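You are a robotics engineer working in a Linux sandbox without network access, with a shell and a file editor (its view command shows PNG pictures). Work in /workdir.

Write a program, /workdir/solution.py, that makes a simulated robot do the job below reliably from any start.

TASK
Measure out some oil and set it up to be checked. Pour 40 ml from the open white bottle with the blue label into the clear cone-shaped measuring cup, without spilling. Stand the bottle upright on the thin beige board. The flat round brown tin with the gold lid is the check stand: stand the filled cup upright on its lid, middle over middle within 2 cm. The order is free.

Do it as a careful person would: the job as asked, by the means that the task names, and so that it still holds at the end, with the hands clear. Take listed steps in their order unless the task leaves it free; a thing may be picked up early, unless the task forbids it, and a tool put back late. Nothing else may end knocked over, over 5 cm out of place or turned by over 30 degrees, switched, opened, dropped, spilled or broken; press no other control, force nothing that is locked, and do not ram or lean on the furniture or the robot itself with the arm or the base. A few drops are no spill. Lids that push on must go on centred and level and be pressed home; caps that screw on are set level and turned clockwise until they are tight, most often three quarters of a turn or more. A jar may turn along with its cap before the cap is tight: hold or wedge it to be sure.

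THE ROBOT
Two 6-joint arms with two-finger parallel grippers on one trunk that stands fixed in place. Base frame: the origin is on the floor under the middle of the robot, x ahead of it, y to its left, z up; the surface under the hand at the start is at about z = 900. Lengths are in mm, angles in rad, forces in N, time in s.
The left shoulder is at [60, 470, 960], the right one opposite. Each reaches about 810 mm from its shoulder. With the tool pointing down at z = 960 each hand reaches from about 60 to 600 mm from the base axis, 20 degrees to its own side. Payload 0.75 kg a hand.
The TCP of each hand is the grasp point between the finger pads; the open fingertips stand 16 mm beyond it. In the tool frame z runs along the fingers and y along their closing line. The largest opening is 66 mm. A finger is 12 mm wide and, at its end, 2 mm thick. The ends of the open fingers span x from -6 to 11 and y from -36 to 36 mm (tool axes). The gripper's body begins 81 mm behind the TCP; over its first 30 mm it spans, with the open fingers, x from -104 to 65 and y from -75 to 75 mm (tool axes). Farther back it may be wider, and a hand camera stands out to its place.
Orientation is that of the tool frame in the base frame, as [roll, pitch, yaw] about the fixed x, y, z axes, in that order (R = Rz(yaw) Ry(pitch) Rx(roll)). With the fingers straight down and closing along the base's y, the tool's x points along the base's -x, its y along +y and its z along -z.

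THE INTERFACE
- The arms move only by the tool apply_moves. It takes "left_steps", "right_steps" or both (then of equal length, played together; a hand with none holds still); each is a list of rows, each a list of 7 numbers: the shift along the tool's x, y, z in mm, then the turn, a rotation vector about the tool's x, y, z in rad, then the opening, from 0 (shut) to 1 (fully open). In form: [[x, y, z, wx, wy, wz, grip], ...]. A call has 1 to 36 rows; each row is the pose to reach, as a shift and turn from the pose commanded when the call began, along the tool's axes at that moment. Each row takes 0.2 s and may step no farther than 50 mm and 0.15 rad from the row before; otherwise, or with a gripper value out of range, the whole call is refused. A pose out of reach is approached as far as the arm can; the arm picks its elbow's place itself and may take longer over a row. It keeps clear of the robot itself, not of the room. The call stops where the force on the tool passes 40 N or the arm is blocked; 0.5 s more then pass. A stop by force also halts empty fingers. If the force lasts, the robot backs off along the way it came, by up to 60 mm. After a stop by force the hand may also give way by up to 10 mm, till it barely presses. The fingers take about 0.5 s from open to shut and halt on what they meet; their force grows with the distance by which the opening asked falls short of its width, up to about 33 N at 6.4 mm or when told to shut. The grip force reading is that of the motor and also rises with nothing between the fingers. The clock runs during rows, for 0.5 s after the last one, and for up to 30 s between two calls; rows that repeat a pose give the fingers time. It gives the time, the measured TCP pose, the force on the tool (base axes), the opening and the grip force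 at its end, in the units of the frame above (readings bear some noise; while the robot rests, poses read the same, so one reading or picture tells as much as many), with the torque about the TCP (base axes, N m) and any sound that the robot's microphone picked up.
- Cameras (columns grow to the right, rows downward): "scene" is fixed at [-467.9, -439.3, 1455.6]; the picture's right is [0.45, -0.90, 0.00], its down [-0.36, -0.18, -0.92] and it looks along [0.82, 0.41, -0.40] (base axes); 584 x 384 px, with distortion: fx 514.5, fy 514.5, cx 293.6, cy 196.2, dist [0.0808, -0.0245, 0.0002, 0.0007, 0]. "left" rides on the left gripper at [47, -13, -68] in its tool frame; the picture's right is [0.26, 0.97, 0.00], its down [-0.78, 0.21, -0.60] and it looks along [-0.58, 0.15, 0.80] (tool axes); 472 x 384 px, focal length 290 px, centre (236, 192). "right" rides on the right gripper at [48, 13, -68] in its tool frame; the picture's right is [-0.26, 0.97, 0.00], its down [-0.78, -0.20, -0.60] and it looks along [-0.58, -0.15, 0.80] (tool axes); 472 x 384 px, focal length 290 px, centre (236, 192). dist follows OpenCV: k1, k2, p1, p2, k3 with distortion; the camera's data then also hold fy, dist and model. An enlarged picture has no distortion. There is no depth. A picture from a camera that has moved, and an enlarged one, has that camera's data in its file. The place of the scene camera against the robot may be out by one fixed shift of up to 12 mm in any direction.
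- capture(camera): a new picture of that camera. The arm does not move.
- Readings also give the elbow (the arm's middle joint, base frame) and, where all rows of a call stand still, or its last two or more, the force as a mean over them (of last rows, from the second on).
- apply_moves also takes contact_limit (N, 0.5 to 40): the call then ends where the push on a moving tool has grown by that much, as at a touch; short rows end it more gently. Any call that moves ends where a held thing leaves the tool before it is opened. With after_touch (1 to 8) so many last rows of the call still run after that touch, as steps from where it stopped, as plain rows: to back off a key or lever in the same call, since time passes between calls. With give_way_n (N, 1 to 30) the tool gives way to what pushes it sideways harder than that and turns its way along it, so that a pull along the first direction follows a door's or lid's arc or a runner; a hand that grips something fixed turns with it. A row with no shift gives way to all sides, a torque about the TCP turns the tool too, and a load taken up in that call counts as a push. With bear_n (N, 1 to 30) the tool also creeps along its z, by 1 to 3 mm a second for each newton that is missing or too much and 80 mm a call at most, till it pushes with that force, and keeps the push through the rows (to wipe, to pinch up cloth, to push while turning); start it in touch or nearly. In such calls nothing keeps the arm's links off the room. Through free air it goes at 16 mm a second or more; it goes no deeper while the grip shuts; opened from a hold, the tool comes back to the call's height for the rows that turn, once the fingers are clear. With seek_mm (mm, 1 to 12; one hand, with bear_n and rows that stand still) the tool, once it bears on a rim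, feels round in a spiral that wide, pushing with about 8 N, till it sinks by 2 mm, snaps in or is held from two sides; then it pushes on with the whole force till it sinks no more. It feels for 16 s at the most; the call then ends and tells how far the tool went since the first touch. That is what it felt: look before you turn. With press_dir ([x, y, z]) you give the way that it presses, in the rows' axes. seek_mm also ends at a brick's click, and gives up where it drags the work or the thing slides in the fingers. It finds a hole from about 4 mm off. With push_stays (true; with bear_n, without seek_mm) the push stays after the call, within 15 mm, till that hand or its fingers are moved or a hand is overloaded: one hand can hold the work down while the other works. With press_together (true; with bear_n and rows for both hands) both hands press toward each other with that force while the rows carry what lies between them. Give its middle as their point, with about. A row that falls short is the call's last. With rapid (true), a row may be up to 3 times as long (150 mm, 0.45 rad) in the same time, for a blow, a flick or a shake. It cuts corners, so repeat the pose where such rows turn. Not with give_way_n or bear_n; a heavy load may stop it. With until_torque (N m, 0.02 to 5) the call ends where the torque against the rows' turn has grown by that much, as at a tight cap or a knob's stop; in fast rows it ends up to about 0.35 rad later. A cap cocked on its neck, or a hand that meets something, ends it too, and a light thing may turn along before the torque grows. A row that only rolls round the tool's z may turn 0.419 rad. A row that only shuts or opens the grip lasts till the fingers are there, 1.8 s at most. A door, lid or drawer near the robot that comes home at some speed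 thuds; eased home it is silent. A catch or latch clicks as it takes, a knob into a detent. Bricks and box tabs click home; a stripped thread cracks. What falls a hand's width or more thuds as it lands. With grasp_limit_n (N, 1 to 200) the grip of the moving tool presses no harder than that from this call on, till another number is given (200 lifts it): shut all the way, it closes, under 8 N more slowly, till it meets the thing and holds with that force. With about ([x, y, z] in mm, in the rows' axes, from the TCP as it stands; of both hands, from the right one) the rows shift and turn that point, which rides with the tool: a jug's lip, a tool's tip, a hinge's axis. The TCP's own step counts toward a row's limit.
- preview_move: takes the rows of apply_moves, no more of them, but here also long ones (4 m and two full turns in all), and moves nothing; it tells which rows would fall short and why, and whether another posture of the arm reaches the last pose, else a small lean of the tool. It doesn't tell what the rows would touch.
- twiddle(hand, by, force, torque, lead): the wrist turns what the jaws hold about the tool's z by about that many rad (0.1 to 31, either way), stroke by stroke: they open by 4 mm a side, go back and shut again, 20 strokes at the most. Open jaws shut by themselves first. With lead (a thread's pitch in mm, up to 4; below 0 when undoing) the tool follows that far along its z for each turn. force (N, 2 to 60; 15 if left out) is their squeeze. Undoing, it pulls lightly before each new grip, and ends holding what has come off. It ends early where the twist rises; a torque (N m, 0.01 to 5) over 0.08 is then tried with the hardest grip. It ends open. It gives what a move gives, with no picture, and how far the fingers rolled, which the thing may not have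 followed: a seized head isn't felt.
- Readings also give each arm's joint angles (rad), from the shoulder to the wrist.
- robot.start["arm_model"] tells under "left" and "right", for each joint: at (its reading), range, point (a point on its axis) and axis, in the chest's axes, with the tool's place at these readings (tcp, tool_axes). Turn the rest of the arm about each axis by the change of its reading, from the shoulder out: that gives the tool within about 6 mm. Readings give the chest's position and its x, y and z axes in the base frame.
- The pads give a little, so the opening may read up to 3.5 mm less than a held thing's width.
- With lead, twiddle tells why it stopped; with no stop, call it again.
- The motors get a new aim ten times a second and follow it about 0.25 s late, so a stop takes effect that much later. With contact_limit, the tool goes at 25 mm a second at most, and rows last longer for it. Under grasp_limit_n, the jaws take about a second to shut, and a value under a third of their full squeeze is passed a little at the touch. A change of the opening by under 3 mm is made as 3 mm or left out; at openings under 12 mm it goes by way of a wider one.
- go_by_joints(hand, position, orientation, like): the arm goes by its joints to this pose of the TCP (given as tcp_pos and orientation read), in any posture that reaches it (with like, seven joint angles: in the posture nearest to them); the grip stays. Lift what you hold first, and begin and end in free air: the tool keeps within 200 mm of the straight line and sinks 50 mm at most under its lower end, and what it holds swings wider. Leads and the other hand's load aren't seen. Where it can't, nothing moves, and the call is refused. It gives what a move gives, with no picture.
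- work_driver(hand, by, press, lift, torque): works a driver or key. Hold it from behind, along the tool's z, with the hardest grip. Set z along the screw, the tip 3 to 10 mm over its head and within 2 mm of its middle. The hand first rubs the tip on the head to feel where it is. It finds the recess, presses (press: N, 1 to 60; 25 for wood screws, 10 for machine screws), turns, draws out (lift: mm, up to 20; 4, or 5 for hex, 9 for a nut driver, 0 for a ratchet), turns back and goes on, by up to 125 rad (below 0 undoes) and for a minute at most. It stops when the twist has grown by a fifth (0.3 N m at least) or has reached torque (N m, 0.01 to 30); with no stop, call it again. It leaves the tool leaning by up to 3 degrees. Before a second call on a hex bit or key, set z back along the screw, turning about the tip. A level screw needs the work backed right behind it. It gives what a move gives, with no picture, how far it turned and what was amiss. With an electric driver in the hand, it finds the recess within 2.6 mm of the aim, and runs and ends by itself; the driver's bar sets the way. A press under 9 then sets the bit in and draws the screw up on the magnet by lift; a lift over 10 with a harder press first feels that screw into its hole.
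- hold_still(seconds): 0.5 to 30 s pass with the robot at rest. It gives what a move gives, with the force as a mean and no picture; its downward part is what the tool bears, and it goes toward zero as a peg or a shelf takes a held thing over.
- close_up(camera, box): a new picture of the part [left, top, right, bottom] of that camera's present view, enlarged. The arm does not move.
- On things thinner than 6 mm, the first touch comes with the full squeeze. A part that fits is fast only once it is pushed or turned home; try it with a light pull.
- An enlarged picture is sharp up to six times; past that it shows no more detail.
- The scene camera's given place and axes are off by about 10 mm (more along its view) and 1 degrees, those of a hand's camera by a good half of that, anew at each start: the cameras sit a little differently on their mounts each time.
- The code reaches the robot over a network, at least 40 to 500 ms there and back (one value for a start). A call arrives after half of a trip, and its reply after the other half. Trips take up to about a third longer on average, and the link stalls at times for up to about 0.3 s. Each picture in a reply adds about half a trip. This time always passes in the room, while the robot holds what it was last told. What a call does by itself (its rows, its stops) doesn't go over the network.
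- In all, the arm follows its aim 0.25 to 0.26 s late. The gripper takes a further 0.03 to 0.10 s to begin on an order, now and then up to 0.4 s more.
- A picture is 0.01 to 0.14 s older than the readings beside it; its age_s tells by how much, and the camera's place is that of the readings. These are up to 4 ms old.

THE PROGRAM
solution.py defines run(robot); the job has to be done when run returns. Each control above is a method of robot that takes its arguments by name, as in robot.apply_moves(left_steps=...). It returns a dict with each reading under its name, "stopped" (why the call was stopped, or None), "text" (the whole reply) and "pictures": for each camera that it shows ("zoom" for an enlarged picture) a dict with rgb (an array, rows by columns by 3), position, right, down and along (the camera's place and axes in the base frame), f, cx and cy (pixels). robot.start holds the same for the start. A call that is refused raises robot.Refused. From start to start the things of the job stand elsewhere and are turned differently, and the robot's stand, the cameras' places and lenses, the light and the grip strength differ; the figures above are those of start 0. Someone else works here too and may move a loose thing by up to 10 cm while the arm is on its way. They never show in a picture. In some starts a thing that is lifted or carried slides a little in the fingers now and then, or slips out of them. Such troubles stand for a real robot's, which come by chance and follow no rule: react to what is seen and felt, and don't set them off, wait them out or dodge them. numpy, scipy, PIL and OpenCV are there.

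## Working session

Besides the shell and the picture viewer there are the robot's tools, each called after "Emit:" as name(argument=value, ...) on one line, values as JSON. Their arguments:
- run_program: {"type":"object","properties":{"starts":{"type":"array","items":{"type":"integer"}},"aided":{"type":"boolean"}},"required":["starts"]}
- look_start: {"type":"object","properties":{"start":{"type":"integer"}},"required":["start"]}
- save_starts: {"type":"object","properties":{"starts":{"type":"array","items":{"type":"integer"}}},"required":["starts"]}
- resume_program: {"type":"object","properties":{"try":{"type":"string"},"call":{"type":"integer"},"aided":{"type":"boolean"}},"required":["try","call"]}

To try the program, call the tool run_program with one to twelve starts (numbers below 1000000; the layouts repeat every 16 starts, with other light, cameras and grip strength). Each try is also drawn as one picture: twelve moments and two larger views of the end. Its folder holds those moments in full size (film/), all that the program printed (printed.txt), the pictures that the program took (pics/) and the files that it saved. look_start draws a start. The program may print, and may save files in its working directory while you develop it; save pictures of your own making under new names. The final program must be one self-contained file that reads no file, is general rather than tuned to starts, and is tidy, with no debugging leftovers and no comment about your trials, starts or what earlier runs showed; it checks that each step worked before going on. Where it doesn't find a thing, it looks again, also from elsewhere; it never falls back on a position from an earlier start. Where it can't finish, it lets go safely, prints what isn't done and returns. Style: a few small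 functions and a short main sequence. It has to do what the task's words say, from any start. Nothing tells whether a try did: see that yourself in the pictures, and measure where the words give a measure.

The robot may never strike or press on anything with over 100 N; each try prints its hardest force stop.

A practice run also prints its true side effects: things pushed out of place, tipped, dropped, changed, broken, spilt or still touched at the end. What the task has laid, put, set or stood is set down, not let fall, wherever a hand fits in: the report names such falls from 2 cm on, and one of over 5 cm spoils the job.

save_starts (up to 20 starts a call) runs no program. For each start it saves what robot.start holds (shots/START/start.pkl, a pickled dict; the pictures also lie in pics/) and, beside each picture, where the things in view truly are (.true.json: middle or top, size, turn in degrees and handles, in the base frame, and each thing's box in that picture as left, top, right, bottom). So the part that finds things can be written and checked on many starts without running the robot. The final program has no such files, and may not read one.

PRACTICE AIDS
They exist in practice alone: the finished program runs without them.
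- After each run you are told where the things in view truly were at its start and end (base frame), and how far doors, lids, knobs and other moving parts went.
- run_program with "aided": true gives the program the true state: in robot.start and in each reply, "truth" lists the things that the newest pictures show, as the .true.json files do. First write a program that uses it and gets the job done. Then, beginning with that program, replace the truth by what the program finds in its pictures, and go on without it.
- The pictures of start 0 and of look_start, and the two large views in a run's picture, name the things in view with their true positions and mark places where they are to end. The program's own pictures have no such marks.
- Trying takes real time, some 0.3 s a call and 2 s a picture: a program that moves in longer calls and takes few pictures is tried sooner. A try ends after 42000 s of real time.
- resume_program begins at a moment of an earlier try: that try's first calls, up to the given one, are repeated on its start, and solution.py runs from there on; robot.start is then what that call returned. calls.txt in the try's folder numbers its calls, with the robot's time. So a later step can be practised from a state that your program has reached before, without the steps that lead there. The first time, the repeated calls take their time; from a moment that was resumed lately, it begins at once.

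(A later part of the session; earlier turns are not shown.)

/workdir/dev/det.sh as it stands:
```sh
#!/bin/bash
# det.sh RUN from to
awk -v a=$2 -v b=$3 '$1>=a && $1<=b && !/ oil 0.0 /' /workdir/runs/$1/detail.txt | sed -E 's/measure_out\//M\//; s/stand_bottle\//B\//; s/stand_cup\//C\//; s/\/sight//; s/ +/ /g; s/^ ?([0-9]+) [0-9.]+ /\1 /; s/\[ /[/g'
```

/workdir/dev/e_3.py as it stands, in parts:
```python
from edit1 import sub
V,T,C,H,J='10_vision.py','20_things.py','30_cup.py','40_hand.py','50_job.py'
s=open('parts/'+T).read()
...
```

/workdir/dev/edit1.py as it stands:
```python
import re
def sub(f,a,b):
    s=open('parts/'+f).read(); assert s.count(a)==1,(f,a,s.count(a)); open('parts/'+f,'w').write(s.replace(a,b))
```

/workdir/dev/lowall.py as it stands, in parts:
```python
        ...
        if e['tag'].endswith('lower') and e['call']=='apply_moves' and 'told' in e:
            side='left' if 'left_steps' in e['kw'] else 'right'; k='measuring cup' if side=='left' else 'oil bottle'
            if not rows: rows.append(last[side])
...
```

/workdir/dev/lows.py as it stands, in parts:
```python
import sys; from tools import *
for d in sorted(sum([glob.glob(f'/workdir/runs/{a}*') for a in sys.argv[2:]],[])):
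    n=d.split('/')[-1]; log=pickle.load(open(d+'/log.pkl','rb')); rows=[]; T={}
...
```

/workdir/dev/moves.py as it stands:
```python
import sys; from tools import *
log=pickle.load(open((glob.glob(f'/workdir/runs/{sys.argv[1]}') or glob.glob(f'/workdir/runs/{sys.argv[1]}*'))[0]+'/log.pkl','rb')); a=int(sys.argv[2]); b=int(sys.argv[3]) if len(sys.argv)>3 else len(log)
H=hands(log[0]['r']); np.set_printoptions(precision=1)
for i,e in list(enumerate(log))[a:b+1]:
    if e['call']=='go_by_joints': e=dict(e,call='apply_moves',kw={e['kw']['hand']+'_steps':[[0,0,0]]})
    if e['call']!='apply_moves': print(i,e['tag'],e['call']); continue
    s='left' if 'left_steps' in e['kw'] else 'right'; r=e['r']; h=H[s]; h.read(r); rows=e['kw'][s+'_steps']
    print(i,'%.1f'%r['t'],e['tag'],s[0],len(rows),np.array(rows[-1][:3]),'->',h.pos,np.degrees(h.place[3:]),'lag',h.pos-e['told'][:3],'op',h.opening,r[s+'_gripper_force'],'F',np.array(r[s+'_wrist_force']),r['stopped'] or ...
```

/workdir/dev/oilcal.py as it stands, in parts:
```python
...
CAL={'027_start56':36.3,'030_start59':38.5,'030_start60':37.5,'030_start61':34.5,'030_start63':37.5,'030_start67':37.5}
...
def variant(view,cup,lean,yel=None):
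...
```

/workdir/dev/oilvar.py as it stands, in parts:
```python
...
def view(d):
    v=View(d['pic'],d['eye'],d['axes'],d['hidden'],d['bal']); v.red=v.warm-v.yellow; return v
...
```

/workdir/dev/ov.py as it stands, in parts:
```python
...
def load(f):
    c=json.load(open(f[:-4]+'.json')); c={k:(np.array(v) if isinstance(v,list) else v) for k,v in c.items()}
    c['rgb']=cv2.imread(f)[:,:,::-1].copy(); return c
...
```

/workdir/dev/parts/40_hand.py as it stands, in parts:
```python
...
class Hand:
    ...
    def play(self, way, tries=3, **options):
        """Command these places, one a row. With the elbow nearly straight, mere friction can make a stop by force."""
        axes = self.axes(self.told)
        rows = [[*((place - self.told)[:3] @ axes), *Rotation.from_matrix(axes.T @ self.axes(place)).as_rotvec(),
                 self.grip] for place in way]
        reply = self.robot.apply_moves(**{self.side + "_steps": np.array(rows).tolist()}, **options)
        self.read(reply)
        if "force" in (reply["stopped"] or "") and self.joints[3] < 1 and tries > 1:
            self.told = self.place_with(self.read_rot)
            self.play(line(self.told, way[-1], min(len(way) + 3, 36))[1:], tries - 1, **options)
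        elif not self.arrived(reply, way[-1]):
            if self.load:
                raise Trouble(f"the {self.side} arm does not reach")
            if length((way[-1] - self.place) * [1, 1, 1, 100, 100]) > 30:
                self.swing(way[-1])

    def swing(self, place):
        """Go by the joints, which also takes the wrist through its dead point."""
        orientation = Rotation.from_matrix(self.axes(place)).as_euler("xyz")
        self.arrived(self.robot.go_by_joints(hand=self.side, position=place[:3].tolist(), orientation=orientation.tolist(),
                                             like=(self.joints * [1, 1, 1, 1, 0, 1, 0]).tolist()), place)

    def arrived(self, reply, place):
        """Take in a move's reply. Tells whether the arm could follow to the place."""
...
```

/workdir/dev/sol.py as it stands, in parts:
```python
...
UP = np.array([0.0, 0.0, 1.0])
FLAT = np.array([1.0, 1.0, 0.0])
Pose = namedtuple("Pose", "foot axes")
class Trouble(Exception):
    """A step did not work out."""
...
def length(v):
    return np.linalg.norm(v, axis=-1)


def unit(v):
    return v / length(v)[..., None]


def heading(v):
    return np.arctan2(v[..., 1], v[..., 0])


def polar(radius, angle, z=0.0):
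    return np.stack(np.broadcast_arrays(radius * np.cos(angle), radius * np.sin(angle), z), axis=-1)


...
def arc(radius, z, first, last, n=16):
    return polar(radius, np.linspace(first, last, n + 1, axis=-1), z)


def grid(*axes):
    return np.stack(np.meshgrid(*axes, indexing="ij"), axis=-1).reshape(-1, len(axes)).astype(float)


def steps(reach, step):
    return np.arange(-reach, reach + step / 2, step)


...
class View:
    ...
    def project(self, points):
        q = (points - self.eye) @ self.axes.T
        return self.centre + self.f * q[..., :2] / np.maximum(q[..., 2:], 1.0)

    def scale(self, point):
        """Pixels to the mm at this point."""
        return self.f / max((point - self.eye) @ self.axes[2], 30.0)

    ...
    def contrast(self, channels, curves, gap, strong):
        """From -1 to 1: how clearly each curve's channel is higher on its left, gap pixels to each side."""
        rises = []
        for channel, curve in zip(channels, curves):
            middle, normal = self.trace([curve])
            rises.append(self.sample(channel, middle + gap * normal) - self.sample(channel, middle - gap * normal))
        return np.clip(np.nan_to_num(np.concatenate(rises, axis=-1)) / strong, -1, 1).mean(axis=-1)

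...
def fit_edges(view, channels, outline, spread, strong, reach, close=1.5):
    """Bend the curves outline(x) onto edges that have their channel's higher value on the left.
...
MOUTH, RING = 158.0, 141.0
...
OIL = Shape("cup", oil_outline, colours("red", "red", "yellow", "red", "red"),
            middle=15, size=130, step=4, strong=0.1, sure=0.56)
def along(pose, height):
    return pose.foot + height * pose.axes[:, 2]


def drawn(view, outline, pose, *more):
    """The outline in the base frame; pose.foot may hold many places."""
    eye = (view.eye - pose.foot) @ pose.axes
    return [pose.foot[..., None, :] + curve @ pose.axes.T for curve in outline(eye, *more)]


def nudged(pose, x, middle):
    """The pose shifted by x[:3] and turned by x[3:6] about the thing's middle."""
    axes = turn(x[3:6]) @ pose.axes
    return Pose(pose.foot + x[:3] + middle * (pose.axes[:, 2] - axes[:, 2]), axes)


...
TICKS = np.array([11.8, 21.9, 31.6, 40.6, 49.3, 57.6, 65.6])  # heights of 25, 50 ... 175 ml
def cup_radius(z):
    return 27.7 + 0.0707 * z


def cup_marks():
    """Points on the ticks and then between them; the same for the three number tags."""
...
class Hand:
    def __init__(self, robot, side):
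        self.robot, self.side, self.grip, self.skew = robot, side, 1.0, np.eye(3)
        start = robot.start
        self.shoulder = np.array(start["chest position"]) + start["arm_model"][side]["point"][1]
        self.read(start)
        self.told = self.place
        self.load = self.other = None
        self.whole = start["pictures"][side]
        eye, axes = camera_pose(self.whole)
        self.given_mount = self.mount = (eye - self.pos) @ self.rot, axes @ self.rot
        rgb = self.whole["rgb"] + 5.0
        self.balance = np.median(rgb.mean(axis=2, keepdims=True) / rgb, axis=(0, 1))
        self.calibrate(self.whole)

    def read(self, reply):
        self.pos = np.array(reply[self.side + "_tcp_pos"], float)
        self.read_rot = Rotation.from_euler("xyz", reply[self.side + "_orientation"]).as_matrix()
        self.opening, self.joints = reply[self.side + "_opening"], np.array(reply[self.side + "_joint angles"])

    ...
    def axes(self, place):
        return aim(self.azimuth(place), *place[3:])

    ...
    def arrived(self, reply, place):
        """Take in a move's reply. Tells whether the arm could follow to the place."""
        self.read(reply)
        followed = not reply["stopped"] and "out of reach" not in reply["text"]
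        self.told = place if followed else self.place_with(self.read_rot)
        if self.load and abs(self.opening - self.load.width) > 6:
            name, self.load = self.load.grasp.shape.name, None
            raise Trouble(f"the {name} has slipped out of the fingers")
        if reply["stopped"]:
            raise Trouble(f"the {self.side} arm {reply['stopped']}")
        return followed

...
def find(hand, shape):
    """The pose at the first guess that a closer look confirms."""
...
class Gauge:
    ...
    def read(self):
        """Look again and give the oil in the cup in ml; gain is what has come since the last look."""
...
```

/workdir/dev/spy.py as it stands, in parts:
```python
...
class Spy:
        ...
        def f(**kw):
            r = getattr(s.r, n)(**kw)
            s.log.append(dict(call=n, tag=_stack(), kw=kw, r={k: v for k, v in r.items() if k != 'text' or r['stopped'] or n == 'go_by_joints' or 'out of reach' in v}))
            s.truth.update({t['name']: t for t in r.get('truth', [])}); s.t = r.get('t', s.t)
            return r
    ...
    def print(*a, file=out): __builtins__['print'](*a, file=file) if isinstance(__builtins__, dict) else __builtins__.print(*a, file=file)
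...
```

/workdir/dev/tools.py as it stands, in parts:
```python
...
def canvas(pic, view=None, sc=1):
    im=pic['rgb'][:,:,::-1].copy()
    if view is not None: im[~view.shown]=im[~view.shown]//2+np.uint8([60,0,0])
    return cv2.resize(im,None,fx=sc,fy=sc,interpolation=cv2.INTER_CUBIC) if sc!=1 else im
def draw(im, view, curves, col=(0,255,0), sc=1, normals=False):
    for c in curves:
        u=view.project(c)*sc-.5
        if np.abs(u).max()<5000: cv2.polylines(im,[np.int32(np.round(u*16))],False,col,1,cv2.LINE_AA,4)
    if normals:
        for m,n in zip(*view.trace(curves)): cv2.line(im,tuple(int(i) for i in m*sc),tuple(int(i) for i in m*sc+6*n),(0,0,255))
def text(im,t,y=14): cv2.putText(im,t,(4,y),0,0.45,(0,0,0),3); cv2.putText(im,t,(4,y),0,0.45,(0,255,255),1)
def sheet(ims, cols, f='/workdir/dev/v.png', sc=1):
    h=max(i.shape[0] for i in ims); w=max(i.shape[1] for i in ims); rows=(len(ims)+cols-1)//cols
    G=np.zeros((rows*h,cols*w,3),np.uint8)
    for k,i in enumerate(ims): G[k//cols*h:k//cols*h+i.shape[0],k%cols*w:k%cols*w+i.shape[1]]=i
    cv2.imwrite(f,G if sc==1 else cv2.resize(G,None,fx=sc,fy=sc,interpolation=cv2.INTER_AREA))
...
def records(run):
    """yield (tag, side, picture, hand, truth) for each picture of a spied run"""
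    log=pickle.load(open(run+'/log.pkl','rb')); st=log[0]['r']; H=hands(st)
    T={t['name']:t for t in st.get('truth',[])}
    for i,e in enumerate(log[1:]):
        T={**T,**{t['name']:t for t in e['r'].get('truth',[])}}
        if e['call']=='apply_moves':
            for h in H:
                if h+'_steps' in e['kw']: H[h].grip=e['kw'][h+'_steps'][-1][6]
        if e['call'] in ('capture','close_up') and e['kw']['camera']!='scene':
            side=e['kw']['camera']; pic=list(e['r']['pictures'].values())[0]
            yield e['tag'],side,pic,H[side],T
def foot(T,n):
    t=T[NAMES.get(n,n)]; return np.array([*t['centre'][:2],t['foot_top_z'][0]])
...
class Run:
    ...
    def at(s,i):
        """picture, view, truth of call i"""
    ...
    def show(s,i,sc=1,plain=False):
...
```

```bash
cd /workdir/dev; python3 moves.py 031_start67 329 339 | cut -c1-170; ./det.sh 031_start67 329 339; ls ../runs/031_start67/film ../runs/030_start67/film | tr '\n' ' '; python3 - <<'E'
from tools import *
R=Run('031_start67')
ims=[R.show(i,plain=True) for i in (333,336) if R.log[i]['call']=='close_up']
fs=sorted(glob.glob('/workdir/runs/030_start67/film/*'))
im=cv2.imread([f for f in fs if '10' in f.split('/')[-1][:3]][0]); print(im.shape)
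ims.append(cv2.resize(im,None,fx=384/im.shape[0],fy=384/im.shape[0]))
sheet(ims,3)
E
```

```text
329 445.4 stand_cup/stand_cup/find/go l 6 [ 145.9  115.2 -130.2] -> [ 275.   175.6 1167.3] [68.5 -0.2] lag [ 5.1 -5.8 -9.3] op 65.9 0.0 F [  8.3 -13.5  10. ]  
330 stand_cup/stand_cup/find/sight close_up
331 447.9 stand_cup/stand_cup/find/go l 4 [ 94.3 -13.8  34.7] -> [ 216.1  230.4 1104. ] [65.6 -2. ] lag [ 1.3 -1.5 -3.9] op 65.9 0.0 F [ 7.1 -8.   9. ]  
332 stand_cup/stand_cup/find/sight close_up
333 450.3 stand_cup/stand_cup/take/find/go l 4 [-84.6  57.6  45.6] -> [ 312.4  188.6 1097.9] [65.1 -1.5] lag [-4.5  2.5 -5. ] op 65.9 0.0 F [-8.4 10.  -8.8]  
334 stand_cup/stand_cup/take/find/sight close_up
335 453.1 stand_cup/stand_cup/take/go l 5 [  7.4   6.5 139.2] -> [356.7 151.1 975.2] [54.  -1.4] lag [-1.6  1.3  0.5] op 65.9 0.0 F [ 0.7 -1.5  7.6]  
336 stand_cup/stand_cup/take/sight close_up
337 455.5 stand_cup/stand_cup/take/go l 3 [-22.   -2.7  39.3] -> [380.7 123.7 948.1] [55.5 -1.1] lag [-3.9  5.5 -8.1] op 65.9 0.1 F [-9.4 11.5 -0.5]  
338 456.6 stand_cup/stand_cup/take/go l 1 [-8.6 -0.  -2.7] -> [385.  119.7 955.3] [54.8 -0.9] lag [-3.4  5.3 -8.2] op 65.9 0.1 F [-9.6 11.4 -3.2]  
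339 stand_cup/stand_cup/take/sight close_up
330 C/stand_cup/find tin 0.91 [310. 81. 895.9] err [4. 6. -4.1] tilt 1.7
332 C/stand_cup/find tin 0.89 [318.6 84.5 892.7] err [12.6 9.5 -7.3] tilt 0.9
334 C/stand_cup/take/find cup 0.93 [428.5 74.6 900.1] err [0.5 16.6 0.1] tilt 1.2
336 C/stand_cup/take cup 0.93 [430.9 69.7 895.7] err [2.9 11.7 -4.3] tilt 0.8
339 C/stand_cup/take cup 0.94 [429.1 68.6 897. ] err [1.1 10.6 -3. ] tilt 0.5
../runs/030_start67/film: 00_0s.png 01_28s.png 02_45s.png 03_66s.png 04_89s.png 05_107s.png 06_134s.png 07_158s.png 08_197s.png 09_243s.png 10_284s.png 11_354s.png  ../runs/031_start67/film: 00_0s.png 01_29s.png 02_63s.png 03_89s.png 04_113s.png 05_142s.png 06_197s.png 07_248s.png 08_307s.png 09_381s.png 10_523s.png 11_592s.png (400, 640, 3)
```

View /workdir/dev/v.png

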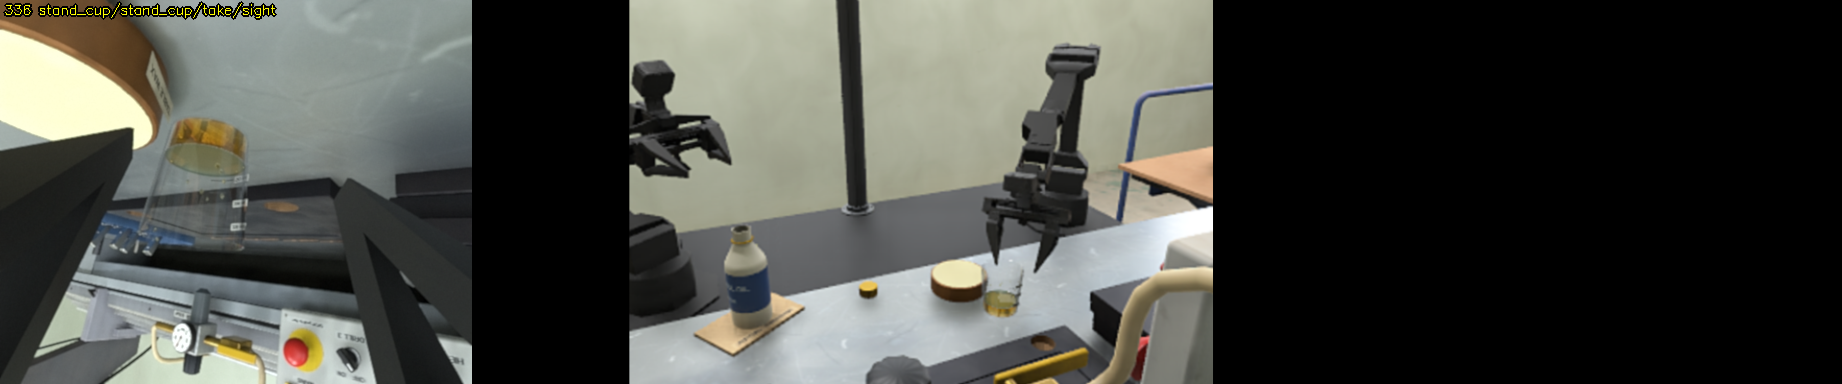

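```bash
cd /workdir/dev; python3 - <<'E'
from tools import *
for d in sorted(sum([glob.glob(f'/workdir/runs/{a}*') for a in ('022','024','025','026','027','030','031')],[])):
    try: log=pickle.load(open(d+'/log.pkl','rb'))
    except Exception: continue
    for i,e in enumerate(log):
        t=e['r'].get('text','')
        if 'out of reach' in t and e['call']=='apply_moves' and e['tag']!='stand_cup' and not (d[-11:-8]=='022' and i>0 and d.endswith('10')):
            h='left' if 'left_steps' in e['kw'] else 'right'
            l=[l for l in t.splitlines() if 'out of reach' in l][0]
            print(d[-11:],i,e['tag'][-30:],len(e['kw'][h+'_steps']),np.array(e['r'][h+'_joint angles'])[[1,3,4,5]],l[l.find('can:')+4:][:330 if d.endswith('031_start67') else 130].replace("the arm can't take that pose from this posture",'POSTURE'))
print(log[0]['r']['arm_model']['right']['range'])
E
```

```text
025_start49 204 stand_bottle/stand/release/go 7 [-1.27  3.04  0.02  0.02]  row 6 (row 6: POSTURE; short by 6.0 mm and 0.0 rad)
025_start49 217 stand_bottle/take/go 9 [-1.43  3.01  0.05  0.27]  row 9 (row 9: the arm would meet the robot's body; short by 4.0 mm and 0.052 rad)
025_start49 288 stand_bottle/stand/release/go 8 [-1.31  3.05 -0.01  0.02]  row 8 (row 8: POSTURE; short by 8.0 mm and 0.0 rad)
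030_start60 216 stand_bottle/stand/release/go 5 [-0.86  2.69  0.03  0.01]  row 3 (row 3: POSTURE; short by 16.0 mm and 0.0 rad)
030_start64 302 stand_cup/go 10 [ 0.89  0.27 -0.    1.39]  row 6 (row 6: the arm is stretched; short by 9.0 mm and 0.0 rad)
031_start59 201 stand_bottle/stand/release/go 5 [-0.76  2.58  0.05  0.  ]  row 4 (row 4: POSTURE; short by 22.0 mm and 0.0 rad)
031_start61 304 let_go/release/go 3 [-0.98  2.75 -0.23 -0.03]  row 1 (row 1: POSTURE; short by 11.0 mm and 0.0 rad)
031_start67 179 stand_bottle/stand/carry/go 24 [-0.88  2.66  0.11  0.01]  row 24 (row 24: POSTURE; short by 15.0 mm and 0.0 rad)
[[-3.05433, 3.05433], [-1.81514, 1.22173], [0.0, 0.0], [0.03491, 3.10669], [-3.05433, 3.05433], [-1.8326, 2.19911], [-3.05433, 3.05433]]
```

```bash
cd /workdir/dev; python3 - <<'E'
from edit1 import sub
sub('40_hand.py','''        elif not self.arrived(reply, way[-1]):
            if self.load:
                raise Trouble(f"the {self.side} arm does not reach")
            if length((way[-1] - self.place) * [1, 1, 1, 100, 100]) > 30:
                self.swing(way[-1])
''','''        elif not self.arrived(reply, way[-1]):
            if self.load or length((way[-1] - self.place) * [1, 1, 1, 100, 100]) > 30:
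                self.swing(way[-1])
''')
E
echo '{"031_start59":37.5,"031_start67":41.5,"031_start64":38.5,"031_start61":38.5,"031_start62":39.5,"031_start65":42.5}' > cal_extra.json; cd ..; dev/build.sh dev/spy.py; cd dev; python3 oilcal.py; for s in 59 67 64 61 62 65; do grep ' oil ' ../runs/031_start$s/detail.txt | tail -5 | awk '{printf "%s:%s ", $1,$4}'; echo; done
```

```text
027_start56 true 36.3 given elev 43.2 d 332 | 1.60 e43.1 d339 0.88 | 1.21 e42.2 d336 0.94 | 0.99 e40.8 d342 0.93
030_start59 true 38.5 given elev 42.1 d 326 | 1.46 e42.2 d333 0.90 | 1.14 e42.4 d324 0.88 | 1.24 e42.5 d326 0.90
030_start60 true 37.5 given elev 41.4 d 333 | 1.42 e41.6 d338 0.82 | 1.07 e40.8 d338 0.81 | 0.42 e39.0 d338 0.82
030_start61 true 34.5 given elev 44.0 d 331 | 2.82 e44.3 d334 0.91 | 2.01 e42.3 d331 0.97 | 1.77 e41.7 d330 0.93
030_start63 true 37.5 given elev 43.5 d 329 | -0.03 e43.3 d313 0.82 | 0.62 e44.7 d318 0.85 | 0.92 e45.4 d320 0.82
030_start67 true 37.5 given elev 44.1 d 325 | 1.55 e44.0 d334 0.96 | 1.03 e42.7 d331 0.97 | 0.94 e42.5 d331 0.97
031_start59 true 37.5 given elev 43.0 d 324 | 2.35 e43.2 d333 0.96 | 1.82 e42.1 d331 0.96 | 1.80 e42.0 d331 0.94
031_start67 true 41.5 given elev 39.3 d 327 | -0.95 e39.5 d317 0.84 | 0.30 e41.7 d326 0.88 | 0.47 e42.1 d327 0.93
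031_start64 true 38.5 given elev 43.0 d 319 | 2.21 e43.3 d337 0.81 | 1.61 e41.9 d336 0.76 | 1.53 e41.7 d335 0.79
031_start61 true 38.5 given elev 43.7 d 327 | 2.25 e43.9 d333 0.88 | 1.51 e42.0 d331 0.93 | 1.11 e41.5 d328 0.87
031_start62 true 39.5 given elev 42.2 d 332 | 2.19 e42.8 d347 0.81 | 1.50 e41.1 d342 0.81 | 1.29 e40.7 d340 0.79
031_start65 true 42.5 given elev 42.8 d 320 | 1.57 e43.3 d347 0.74 | 0.22 e40.4 d342 0.79 | -0.07 e39.7 d340 0.84
159:24.0 161:27.2 164:36.8 168:38.0 172:39.2 
160:33.8 164:34.8 168:36.7 172:38.1 176:39.7 
157:32.9 161:33.4 165:35.8 169:38.2 173:39.7 
147:27.3 150:34.7 154:37.6 158:38.4 162:39.1 
159:26.7 162:33.6 166:35.1 170:38.5 174:40.2 
154:26.4 157:35.2 161:38.2 165:38.6 169:39.9 
```

```bash
cd /workdir/dev; cat > oilcal2.py <<'E'
from oilcal import *
E
python3 - <<'E'
import re
s=open('oilcal.py').read()
head,tail=s.split("for n,true in CAL.items():")
open('oilcal_lib.py','w').write(head)
E
cat > oilcal2.py <<'E'
from oilcal_lib import *
for n,true in CAL.items():
    R=Run(n); tl=np.interp(true,25*np.arange(8),np.r_[1,TICKS]); out=[]
    ii=[k for k,e in enumerate(R.log) if e['tag'].startswith('stand_cup') and 'take' in e['tag'] and e.get('fits') and e['fits'][-1][2]>0.6 and e['call']=='close_up'][:6]
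    for i in ii:
        pic,v,T=R.at(i); cup=Pose(*R.log[i]['fits'][-1][1]); r=variant(v,cup,0.03)
        out.append('%.2f e%.0f s%.1f'%(r[0]-tl,r[1],v.scale(cup.foot)))
    print(n[-11:],true,' | '.join(out))
E
python3 oilcal2.py
```

```text
027_start56 36.3 0.91 e40 s1.6 | 0.63 e24 s1.5 | 0.82 e24 s1.7 | 0.89 e28 s2.0 | 0.78 e29 s2.3 | 0.69 e32 s2.7
030_start59 38.5 0.79 e48 s2.0 | 0.62 e27 s1.4 | 1.09 e29 s1.7 | 0.95 e29 s2.0 | 0.95 e31 s2.2 | 0.92 e33 s2.5
030_start60 37.5 0.26 e41 s1.7 | -0.02 e28 s1.4 | 0.59 e29 s1.8 | -0.23 e29 s2.0 | -0.21 e32 s2.2 | 0.41 e34 s2.6
030_start61 34.5 0.87 e42 s1.7 | 0.92 e23 s1.4 | 0.64 e25 s1.8 | 0.63 e28 s2.0 | 0.76 e31 s2.2 | 0.84 e34 s2.5
030_start63 37.5 1.27 e45 s1.8 | 0.86 e26 s1.4 | 1.24 e29 s1.7 | 1.66 e31 s2.0 | 1.01 e31 s2.2 | 1.19 e32 s2.4
030_start67 37.5 0.26 e42 s1.7 | 0.64 e23 s1.4 | 0.82 e26 s1.8 | 0.84 e29 s2.2 | -8.38 e25 s2.4 | 0.50 e31 s2.8
031_start59 37.5 1.25 e41 s1.7 | 1.07 e26 s1.4 | 1.25 e27 s1.7 | 1.60 e28 s2.0 | 1.55 e31 s2.2 | 1.53 e32 s2.5
031_start67 41.5 0.40 e43 s1.7 | 0.62 e26 s1.4 | 0.68 e26 s1.8 | 1.13 e29 s2.2 | 1.02 e30 s2.4 | 0.96 e31 s2.8
031_start64 38.5 1.48 e42 s1.6 | 0.36 e26 s1.4 | 0.94 e28 s1.7 | 1.33 e29 s2.0 | 1.56 e32 s2.2 | 0.76 e33 s2.5
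031_start61 38.5 0.78 e41 s1.7 | 0.30 e25 s1.4 | 0.24 e26 s1.8 | 0.46 e29 s2.0 | 0.57 e31 s2.2 | 0.58 e33 s2.5
031_start62 39.5 0.95 e41 s1.7 | 0.59 e29 s1.4 | 0.91 e30 s1.8 | 0.86 e33 s2.1 | 0.89 e35 s2.4 | 0.80 e37 s2.8
031_start65 42.5 -0.08 e40 s1.6 | -0.60 e27 s1.4 | -0.60 e29 s1.8 | -0.73 e29 s2.1 | -0.67 e32 s2.3 | 0.24 e36 s2.7
```

```bash
cd /workdir/dev; python3 - <<'E'
from oilcal_lib import *
ims=[]
for n in '031_start65','031_start59':
    R=Run(n)
    ii=[k for k,e in enumerate(R.log) if e['tag'].startswith('stand_cup') and 'take' in e['tag'] and e.get('fits') and e['fits'][-1][2]>0.6 and e['call']=='close_up'][:6]
    g=[k for k,e in enumerate(R.log) if 'oil' in e][-1]
    ims+=[R.show(g,plain=True),R.show(ii[0],plain=True),R.show(ii[4],plain=True)]
sheet(ims,3)
E
```

```text
(no output)
```

View /workdir/dev/v.png

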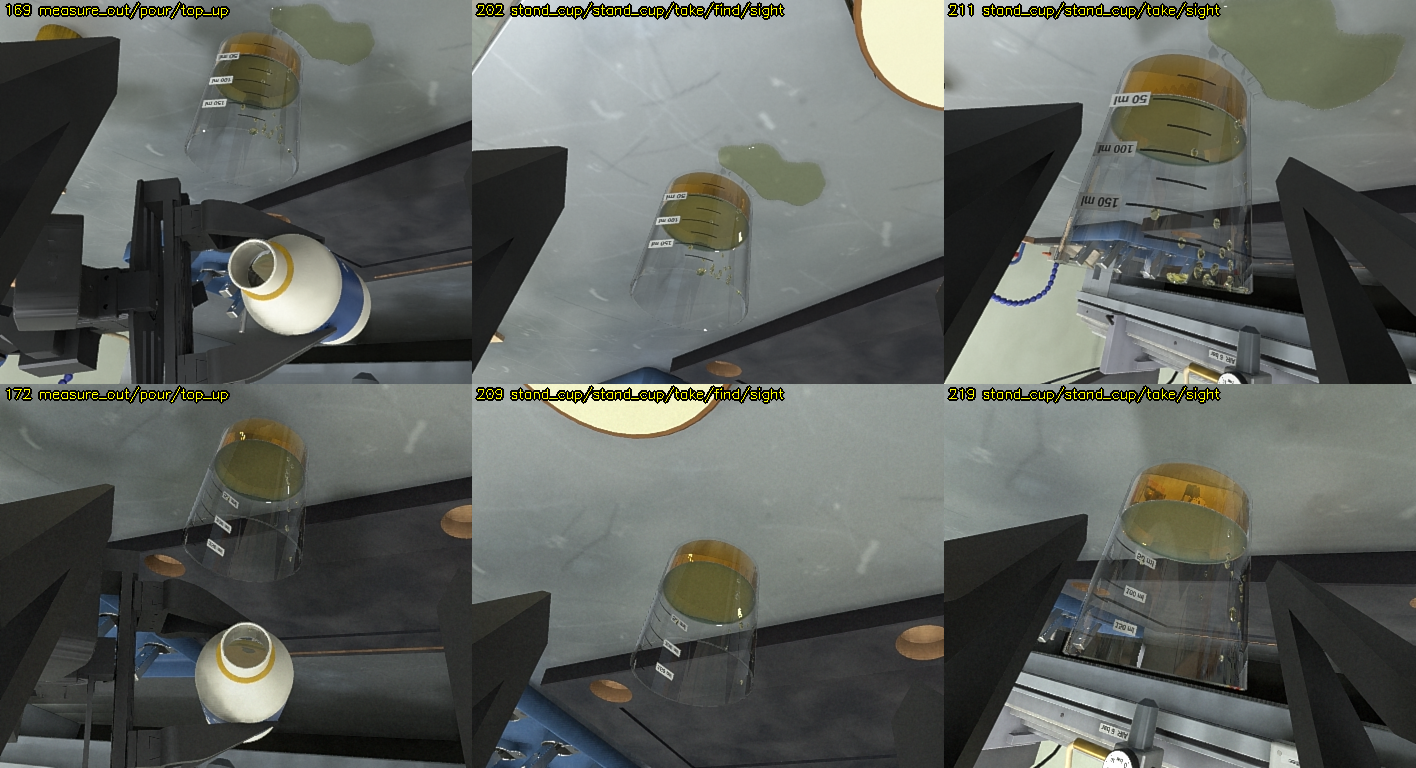

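```bash
cd /workdir/dev; ./det.sh 031_start65 30 56 | cut -c1-110; awk '$1>=100 && $1<=172' ../runs/031_start65/detail.txt | grep -E 'COURSE| oil ' | awk '/ oil /{printf "%s oil %s ", $1, $4} /COURSE/{ $1="";$2="";$3=""; print}' | tail -28; python3 - <<'E'
from tools import *
R=Run('031_start65')
ii=[k for k,e in enumerate(R.log) if 'oil' in e and e['oil'][0]>0]
print(ii)
sel=[ii[0]-2,*ii[:9]]
ims=[]
for i in sel: ims.append(R.show(i,plain=True)[:,120:400])
sheet(ims,5)
E
```

```text
32 M/take bottle 0.94 [448.6 -165. 903.6] err [19.6 -27. 3.6] tilt 0.5
38 M/take/check_hold bottle 0.78 [453.5 -161.8 945. ] err [17.5 -21.8 5. ] tilt 2.1
40 M/pour/find cup 1.09 [394.9 -7.7 899.3] err [1.9 28.3 -0.7] tilt 0.7
41 M/pour cup 1.25 [390.5 -6. 901.8] err [-2.5 30. 1.8] tilt 0.8
48 M/pour/find cup 1.06 [390.9 -3.2 899.9] err [-2.1 32.8 -0.1] tilt 0.9
49 M/pour cup 1.17 [387.5 -1.7 899. ] err [-5.5 34.3 -1. ] tilt 0.2
53 M/pour/check_hold bottle 0.74 [500.9 -119.8 970. ] err [16.9 -21.8 6. ] tilt 1.5
55 M/pour neck 0.80 [530.6 -100.1 951.6] err [47.6 -0.1 -15.4] tilt 34.5
55 COURSE [14.7 -28.6 32.9] roll -41.1
106 oil 0.0    [1.7 7.7 5.9] roll -70.5
108 oil 0.0    [-0.1 5.3 1. ] roll -71.6
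110 oil 0.0    [ 0.8 2.3 -3.3] roll -72.7
112 oil 0.0    [ 0.9 1.7 -4. ] roll -73.5
114 oil 0.0    [ 1.3 1.2 -4.8] roll -74.7
116 oil 0.0    [ 0.7 1.3 -6.8] roll -75.7
118 oil 0.0    [-0.4 1.4 -8.2] roll -76.8
120 oil 0.0    [-0.1 -0.6 -5.4] roll -77.5
122 oil 0.0    [ 0.6 -0.9 -4.9] roll -78.8
124 oil 0.0    [ 0.2 -1. -2.7] roll -79.4
126 oil 0.0    [-0.2 -0.7 -2.3] roll -80.5
128 oil 0.0    [-1.2 0.3 -2. ] roll -81.8
130 oil 0.0    [-0.3 0.1 -1.7] roll -82.4
132 oil 0.0    [-1. 0.9 -1.4] roll -83.6
134 oil 0.0    [-0.2 0.7 -0.8] roll -84.6
136 oil 0.0    [-0.5 0.7 -0.8] roll -85.7
138 oil 7.2    [ 0.8 -0.2 -0.7] roll -86.7
140 oil 7.5    [ 2.4 -2.3 -1.6] roll -86.8
142 oil 8.6    [0.4 0.3 0.2] roll -86.8
144 oil 10.7    [-0.2 1. 0.6] roll -87.6
146 oil 14.7    [0.1 0.7 1. ] roll -87.7
148 oil 17.3    [0.4 0.4 1.1] roll -87.8
150 oil 20.3    [0. 0.8 1.3] roll -88.5
152 oil 22.0    [-0. 1. 1.7] roll -88.6
154 oil 26.4 157 oil 35.2    [ 1.1 -0.1 3. ] roll -83.4
161 oil 38.2    [0.7 0.3 3.4] roll -83.5
165 oil 38.6    [ 0.4 -0.1 3.8] roll -83.1
169 oil 39.9 [138, 140, 142, 144, 146, 148, 150, 152, 154, 157, 161, 165, 169]
```

View /workdir/dev/v.png

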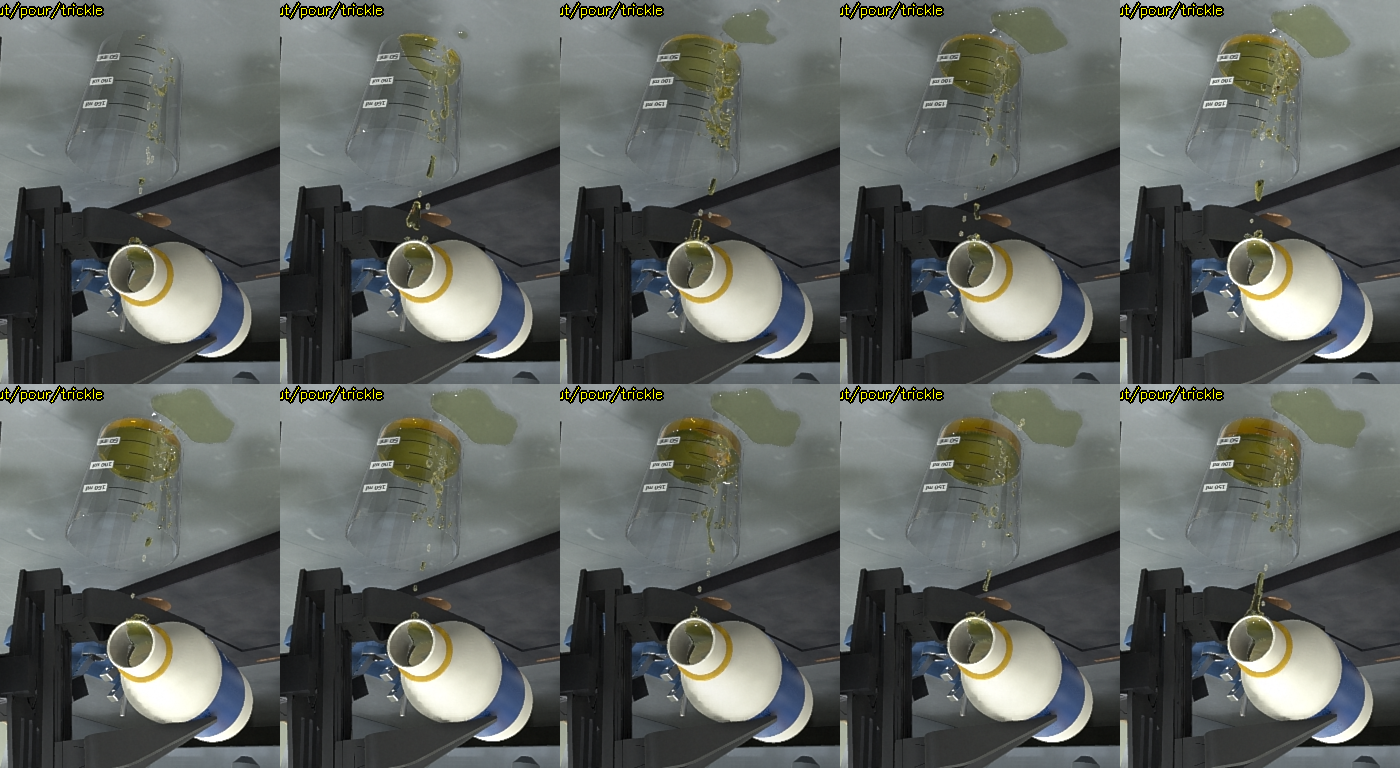

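```bash
cd /workdir/dev; cat pours.py | head -40; python3 - <<'E'
from tools import *
R=Run('031_start65'); pic,v,T=R.at(146); print(T['oil bottle']); print(T['measuring cup']); print(R.log[146]['fits'], R.log[146]['oil'][1][0], v.eye)
E
```

```text
import sys; from tools import *
np.set_printoptions(precision=1)
def mouth(T):
    t=T['oil bottle']; return t
for n in sys.argv[1:]:
    R=Run(n); k=0
    rows=[(i,e) for i,e in enumerate(R.log) if 'oil' in e or 'miss' in e]
    for j,(i,e) in enumerate(rows):
        vol=e['oil'][0] if 'oil' in e else None
        if not (vol or j<3 or j%8==0): continue
        pic,v,T=R.at(i); f={x[0]:x for x in e.get('fits',[])}; h=R.H['right']; b=T['oil bottle']; c=foot(T,'cup')
        A=aim(h.azimuth(c),0)[:,[2,1,0]]*[1,1,-1]
        s=f"{i} vol {vol and round(vol,1)} tilt {b['tilt']} cup {f['cup'][2] if 'cup' in f else 0:.2f}"
        if 'neck' in f:
            p=Pose(*f['neck'][1]); cup=Pose(*[x for _,x in rows if 'oil' in x][0]['oil'][2])
            ax=polar(np.sin(np.radians(b['tilt'])),heading(p.axes[:,2]),np.cos(np.radians(b['tilt'])))
            s+=f" neck {f['neck'][2]:.2f} seen {(along(p,MOUTH)-cup.foot)@A} true {(np.array(b['centre'])+(MOUTH-79)*ax-c)@A} miss {e['miss'][:3]@A if 'miss' in e else ''}"
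        print(s)
{'name': 'oil bottle', 'centre': [462.0, -44.0, 1036.0], 'size': [60.0, 60.0, 158.0], 'yaw': -115.0, 'tilt': 86, 'foot_top_z': [998.0, 1075.0]}
{'name': 'measuring cup', 'centre': [393.0, -36.0, 938.0], 'size': [68.0, 66.0, 75.0], 'yaw': -120.0, 'tilt': 0, 'foot_top_z': [900.0, 975.0]}
[('neck', (array([540.12, -56.11, 995.36]), array([[ 0.44,  0.02, -0.9 ],
       [ 0.79,  0.46,  0.4 ],
       [ 0.42, -0.89,  0.19]])), np.float64(0.875))] [387.1   -1.19 898.4 ] [ 242.39  182.91 1124.83]
```

```bash
cd /workdir/dev; cat > cupov.py <<'E'
from tools import *
def cupim(R,i,pose=None,sc=2,label=''):
    pic,v,T=R.at(i); im=canvas(pic,None,sc)
    if pose is None: pose=Pose(*R.log[i]['fits'][-1][1])
    draw(im,v,[pose.foot+arc(cup_radius(z),z,0,2*np.pi,40)@pose.axes.T for z in (0,75)],sc=sc)
    t,g=cup_marks()
    for P,col in ((t[:len(t)//2],(0,0,255)),(g[:len(g)//2],(255,0,0))):
        for u in v.project(pose.foot+P@pose.axes.T)*sc: cv2.circle(im,(int(u[0]),int(u[1])),1,col,-1)
    u=np.int32(v.project(along(pose,38))*sc); im=cv2.copyMakeBorder(im,300,300,300,300,0)[u[1]+300-260:u[1]+300+260,u[0]+300-220:u[0]+300+220].copy()
    text(im,label or str(i)); return im
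if __name__=='__main__':
    ims=[]
    for a in sys.argv[1:]:
        n,ii=a.split(':'); R=Run(n); ims+=[cupim(R,int(i)) for i in ii.split(',')]
    sheet(ims,3)
E
grep -E 'pour cup' ../runs/031_start64/detail.txt ../runs/031_start62/detail.txt | cut -c1-130; python3 cupov.py 031_start65:49 031_start64:$(grep -E 'pour/sight cup' ../runs/031_start64/detail.txt | tail -1 | awk '{print $1}') 031_start62:$(grep -E 'pour/sight cup' ../runs/031_start62/detail.txt | tail -1 | awk '{print $1}')
```

```text
(no output)
```

View /workdir/dev/v.png

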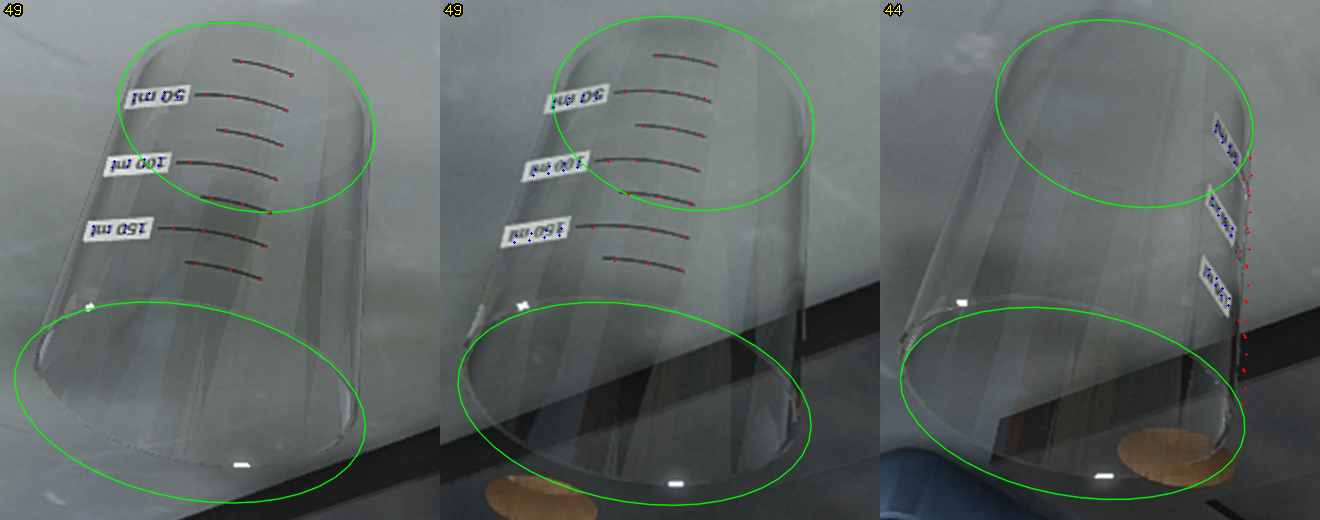

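```bash
cd /workdir/dev; cat > depth.py <<'E'
from oilcal_lib import *
from concurrent.futures import ProcessPoolExecutor
def oilfit(view,cup,lean=0.06):
    channels, gap = [view.yellow] * 4 + [view.red], 1.8 * view.scale(cup.foot)
    tries = grid(steps(6, 2), steps(7.5, 1.5), steps(24, 12), np.arange(10, 26, 1))
    feet = cup.foot + tries[:, :3] @ [*view.axes[:2], unit(cup.foot - view.eye)]
    scores = view.contrast(channels, drawn(view, oil_outline, Pose(feet, cup.axes), tries[:, 3:]), gap, 0.15)
    c, level = Pose(feet[scores.argmax()], cup.axes), tries[scores.argmax(), 3]
    x, sh = fit_edges(view, channels, lambda x: drawn(view, oil_outline, nudged(c, x, OIL.middle), level + x[6]),
                     np.array([20, 20, 20, lean, lean, 0.01, 3]), 0.1, 1.5 * gap)
    return nudged(c,x,OIL.middle),sh
def one(d):
    n=d.split('/')[-1]
    try: R=Run(n)
    except Exception: return
    oi=[k for k,e in enumerate(R.log) if 'oil' in e and e['oil'][0]>30 and 'top_up' in e['tag']]
    if not oi: return
    i=oi[0]; c=[k for k,e in enumerate(R.log[:i]) if e.get('fits') and e['fits'][-1][0]=='cup' and e['tag'].endswith('pour/sight')][-1]
    pic,v,T=R.at(i); cup=Pose(*R.log[i]['oil'][2]); p,sh=oilfit(v,cup)
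    ray=unit((cup.foot-v.eye)*FLAT); side=np.cross(UP,ray)
    fl=[k for k,e in enumerate(R.log[:i]) if 'oil' in e and 5<e['oil'][0]<30 and any(f[0]=='neck' for f in e.get('fits',[]))]
    rel=[]
    for k in fl:
        _,vk,T=R.at(k); b=T['oil bottle']; nk=Pose(*[f for f in R.log[k]['fits'] if f[0]=='neck'][-1][1])
        ax=polar(np.sin(np.radians(b['tilt'])),heading(nk.axes[:,2]),np.cos(np.radians(b['tilt'])))
        m=np.array(b['centre'])+79*ax-foot(T,'cup'); s=along(nk,MOUTH)-cup.foot
        rel.append([m@ray,m@side,m[2],s@ray,s@side,s[2]])
    rel=np.median(rel,axis=0) if rel else np.full(6,np.nan)
    return dict(n=n,i=i,c=c,dd=length(along(p,10)-v.eye)-length(along(cup,10)-v.eye),sh=sh,rel=rel,
       de=np.degrees(np.arcsin(unit(v.eye-p.foot)@p.axes[:,2])-np.arcsin(unit(v.eye-cup.foot)@cup.axes[:,2])),
       oil_cam=((p.foot-v.eye)@v.axes.T, v.axes@p.axes), yaw=np.degrees((heading(cup.axes[:,0])-heading(-ray)+np.pi)%(2*np.pi)-np.pi))
if __name__=='__main__':
    ds=sorted(sum([glob.glob(f'/workdir/runs/{a}*') for a in sys.argv[1:]],[]))
    with ProcessPoolExecutor(4) as ex: out=[r for r in ex.map(one,ds) if r]
    pickle.dump(out,open('depth.pkl','wb'))
    np.set_printoptions(precision=0)
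    for r in out: print(r['n'].replace('start',''),'yaw %4.0f oil-cup dist %3.0f elev %4.1f sh %.2f true'%(r['yaw'],r['dd'],r['de'],r['sh']),r['rel'][:3],'true-seen',r['rel'][:3]-r['rel'][3:])
    a=np.array([[r['dd'],*r['rel'][:3],*(r['rel'][:3]-r['rel'][3:])] for r in out]); np.set_printoptions(precision=1); print(np.nanmean(a,0),np.nanstd(a,0))
E
nproc; python3 depth.py 022 024 025 026 027 030 031
```

```text
2
022_11 yaw  141 oil-cup dist  15 elev -0.5 sh 0.91 true [ -1.  13. 127.] true-seen [-4.  3.  5.]
022_8 yaw -130 oil-cup dist   0 elev  1.4 sh 0.93 true [  6.  13. 118.] true-seen [ 5.  9. -2.]
022_9 yaw -177 oil-cup dist  14 elev -1.5 sh 0.91 true [-10.   4. 125.] true-seen [-8.  4.  6.]
024_10 yaw  -97 oil-cup dist  11 elev -1.1 sh 0.93 true [ -6.   1. 120.] true-seen [-3.  2.  3.]
024_14 yaw  -63 oil-cup dist -24 elev  0.8 sh 0.76 true [ 18.   8. 109.] true-seen [ 20.   2. -16.]
024_15 yaw  -32 oil-cup dist  -1 elev  2.4 sh 0.81 true [ 10.   8. 117.] true-seen [ 9.  4. -2.]
025_12 yaw    8 oil-cup dist   9 elev -0.6 sh 0.81 true [ -3.   6. 125.] true-seen [-3.  3.  5.]
025_49 yaw   21 oil-cup dist   8 elev -2.6 sh 0.81 true [ -6.  14. 133.] true-seen [-7.  1.  8.]
025_50 yaw  115 oil-cup dist  -8 elev -2.5 sh 0.88 true [  3.   4. 123.] true-seen [-0.  8. -2.]
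025_51 yaw -130 oil-cup dist   3 elev -1.6 sh 0.97 true [ -3.   1. 125.] true-seen [-2.  0.  4.]
025_58 yaw  -84 oil-cup dist  -2 elev  2.7 sh 0.88 true [ 14.  -3. 114.] true-seen [10.  2. -1.]
026_12 yaw   12 oil-cup dist  13 elev -2.7 sh 0.79 true [ -6.  11. 131.] true-seen [-6.  3.  5.]
026_14 yaw  -58 oil-cup dist   6 elev -0.3 sh 0.81 true [  5.  12. 126.] true-seen [-1.  7.  3.]
026_49 yaw   21 oil-cup dist  19 elev -3.5 sh 0.84 true [-16.  10. 139.] true-seen [-18.  -1.  14.]
026_50 yaw  114 oil-cup dist  -4 elev -2.0 sh 0.87 true [  2.   2. 127.] true-seen [-5.  5. -1.]
026_52 yaw -139 oil-cup dist   3 elev -1.5 sh 0.96 true [ -4.   9. 124.] true-seen [-8.  5.  4.]
026_53 yaw -105 oil-cup dist   5 elev -0.2 sh 0.96 true [  2.   6. 130.] true-seen [-2.  2.  3.]
027_49 yaw   23 oil-cup dist  -4 elev -0.1 sh 0.82 true [  7.  13. 124.] true-seen [ 4. -1. -2.]
027_50 yaw  116 oil-cup dist  -9 elev -2.2 sh 0.91 true [  6.   4. 118.] true-seen [-2.  6. -5.]
027_54 yaw -150 oil-cup dist  11 elev -1.1 sh 0.93 true [-10.   6. 127.] true-seen [-12.   1.   5.]
027_55 yaw -175 oil-cup dist   3 elev -0.8 sh 0.93 true [  1.   8. 124.] true-seen [-5.  4.  3.]
027_56 yaw -130 oil-cup dist   7 elev -2.5 sh 0.88 true [ -6.   6. 132.] true-seen [-11.   6.   5.]
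027_57 yaw -174 oil-cup dist   8 elev -2.2 sh 0.90 true [ -8.   5. 131.] true-seen [-12.   2.   4.]
030_59 yaw  136 oil-cup dist  -2 elev  0.6 sh 0.94 true [  8.  19. 122.] true-seen [ 3.  7. -3.]
030_60 yaw   11 oil-cup dist   5 elev -1.7 sh 0.90 true [ -6.  11. 129.] true-seen [-7.  2.  5.]
030_61 yaw  114 oil-cup dist  -3 elev -2.4 sh 0.93 true [ -7.  16. 124.] true-seen [-5.  4. -3.]
030_63 yaw  -31 oil-cup dist  -9 elev  1.5 sh 0.90 true [ 13.   6. 121.] true-seen [ 8.  1. -6.]
030_64 yaw   28 oil-cup dist  14 elev -1.9 sh 0.87 true [-11.   5. 134.] true-seen [-13.   3.   9.]
030_67 yaw -131 oil-cup dist   5 elev -1.9 sh 0.94 true [ -5.   1. 130.] true-seen [-9. -1.  6.]
031_59 yaw  139 oil-cup dist   5 elev -1.2 sh 0.93 true [  1.  13. 125.] true-seen [-5.  2.  4.]
031_61 yaw  115 oil-cup dist   1 elev -2.4 sh 0.88 true [-10.  18. 128.] true-seen [-9.  4.  0.]
031_62 yaw  -56 oil-cup dist   7 elev -1.8 sh 0.81 true [ -6.  10. 126.] true-seen [-7.  6.  6.]
031_64 yaw   29 oil-cup dist  12 elev -1.6 sh 0.85 true [ -7.   8. 135.] true-seen [-12.   4.   9.]
031_65 yaw   21 oil-cup dist  23 elev -3.6 sh 0.81 true [-21.  12. 142.] true-seen [-21.  -1.  15.]
031_67 yaw -128 oil-cup dist   0 elev  2.9 sh 0.94 true [  9.  -2. 128.] true-seen [ 3. -5.  3.]
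[  4.1  -1.4   7.9 126.1  -3.9   2.9   2.7] [9.  8.6 5.2 6.5 8.  2.9 5.6]
```

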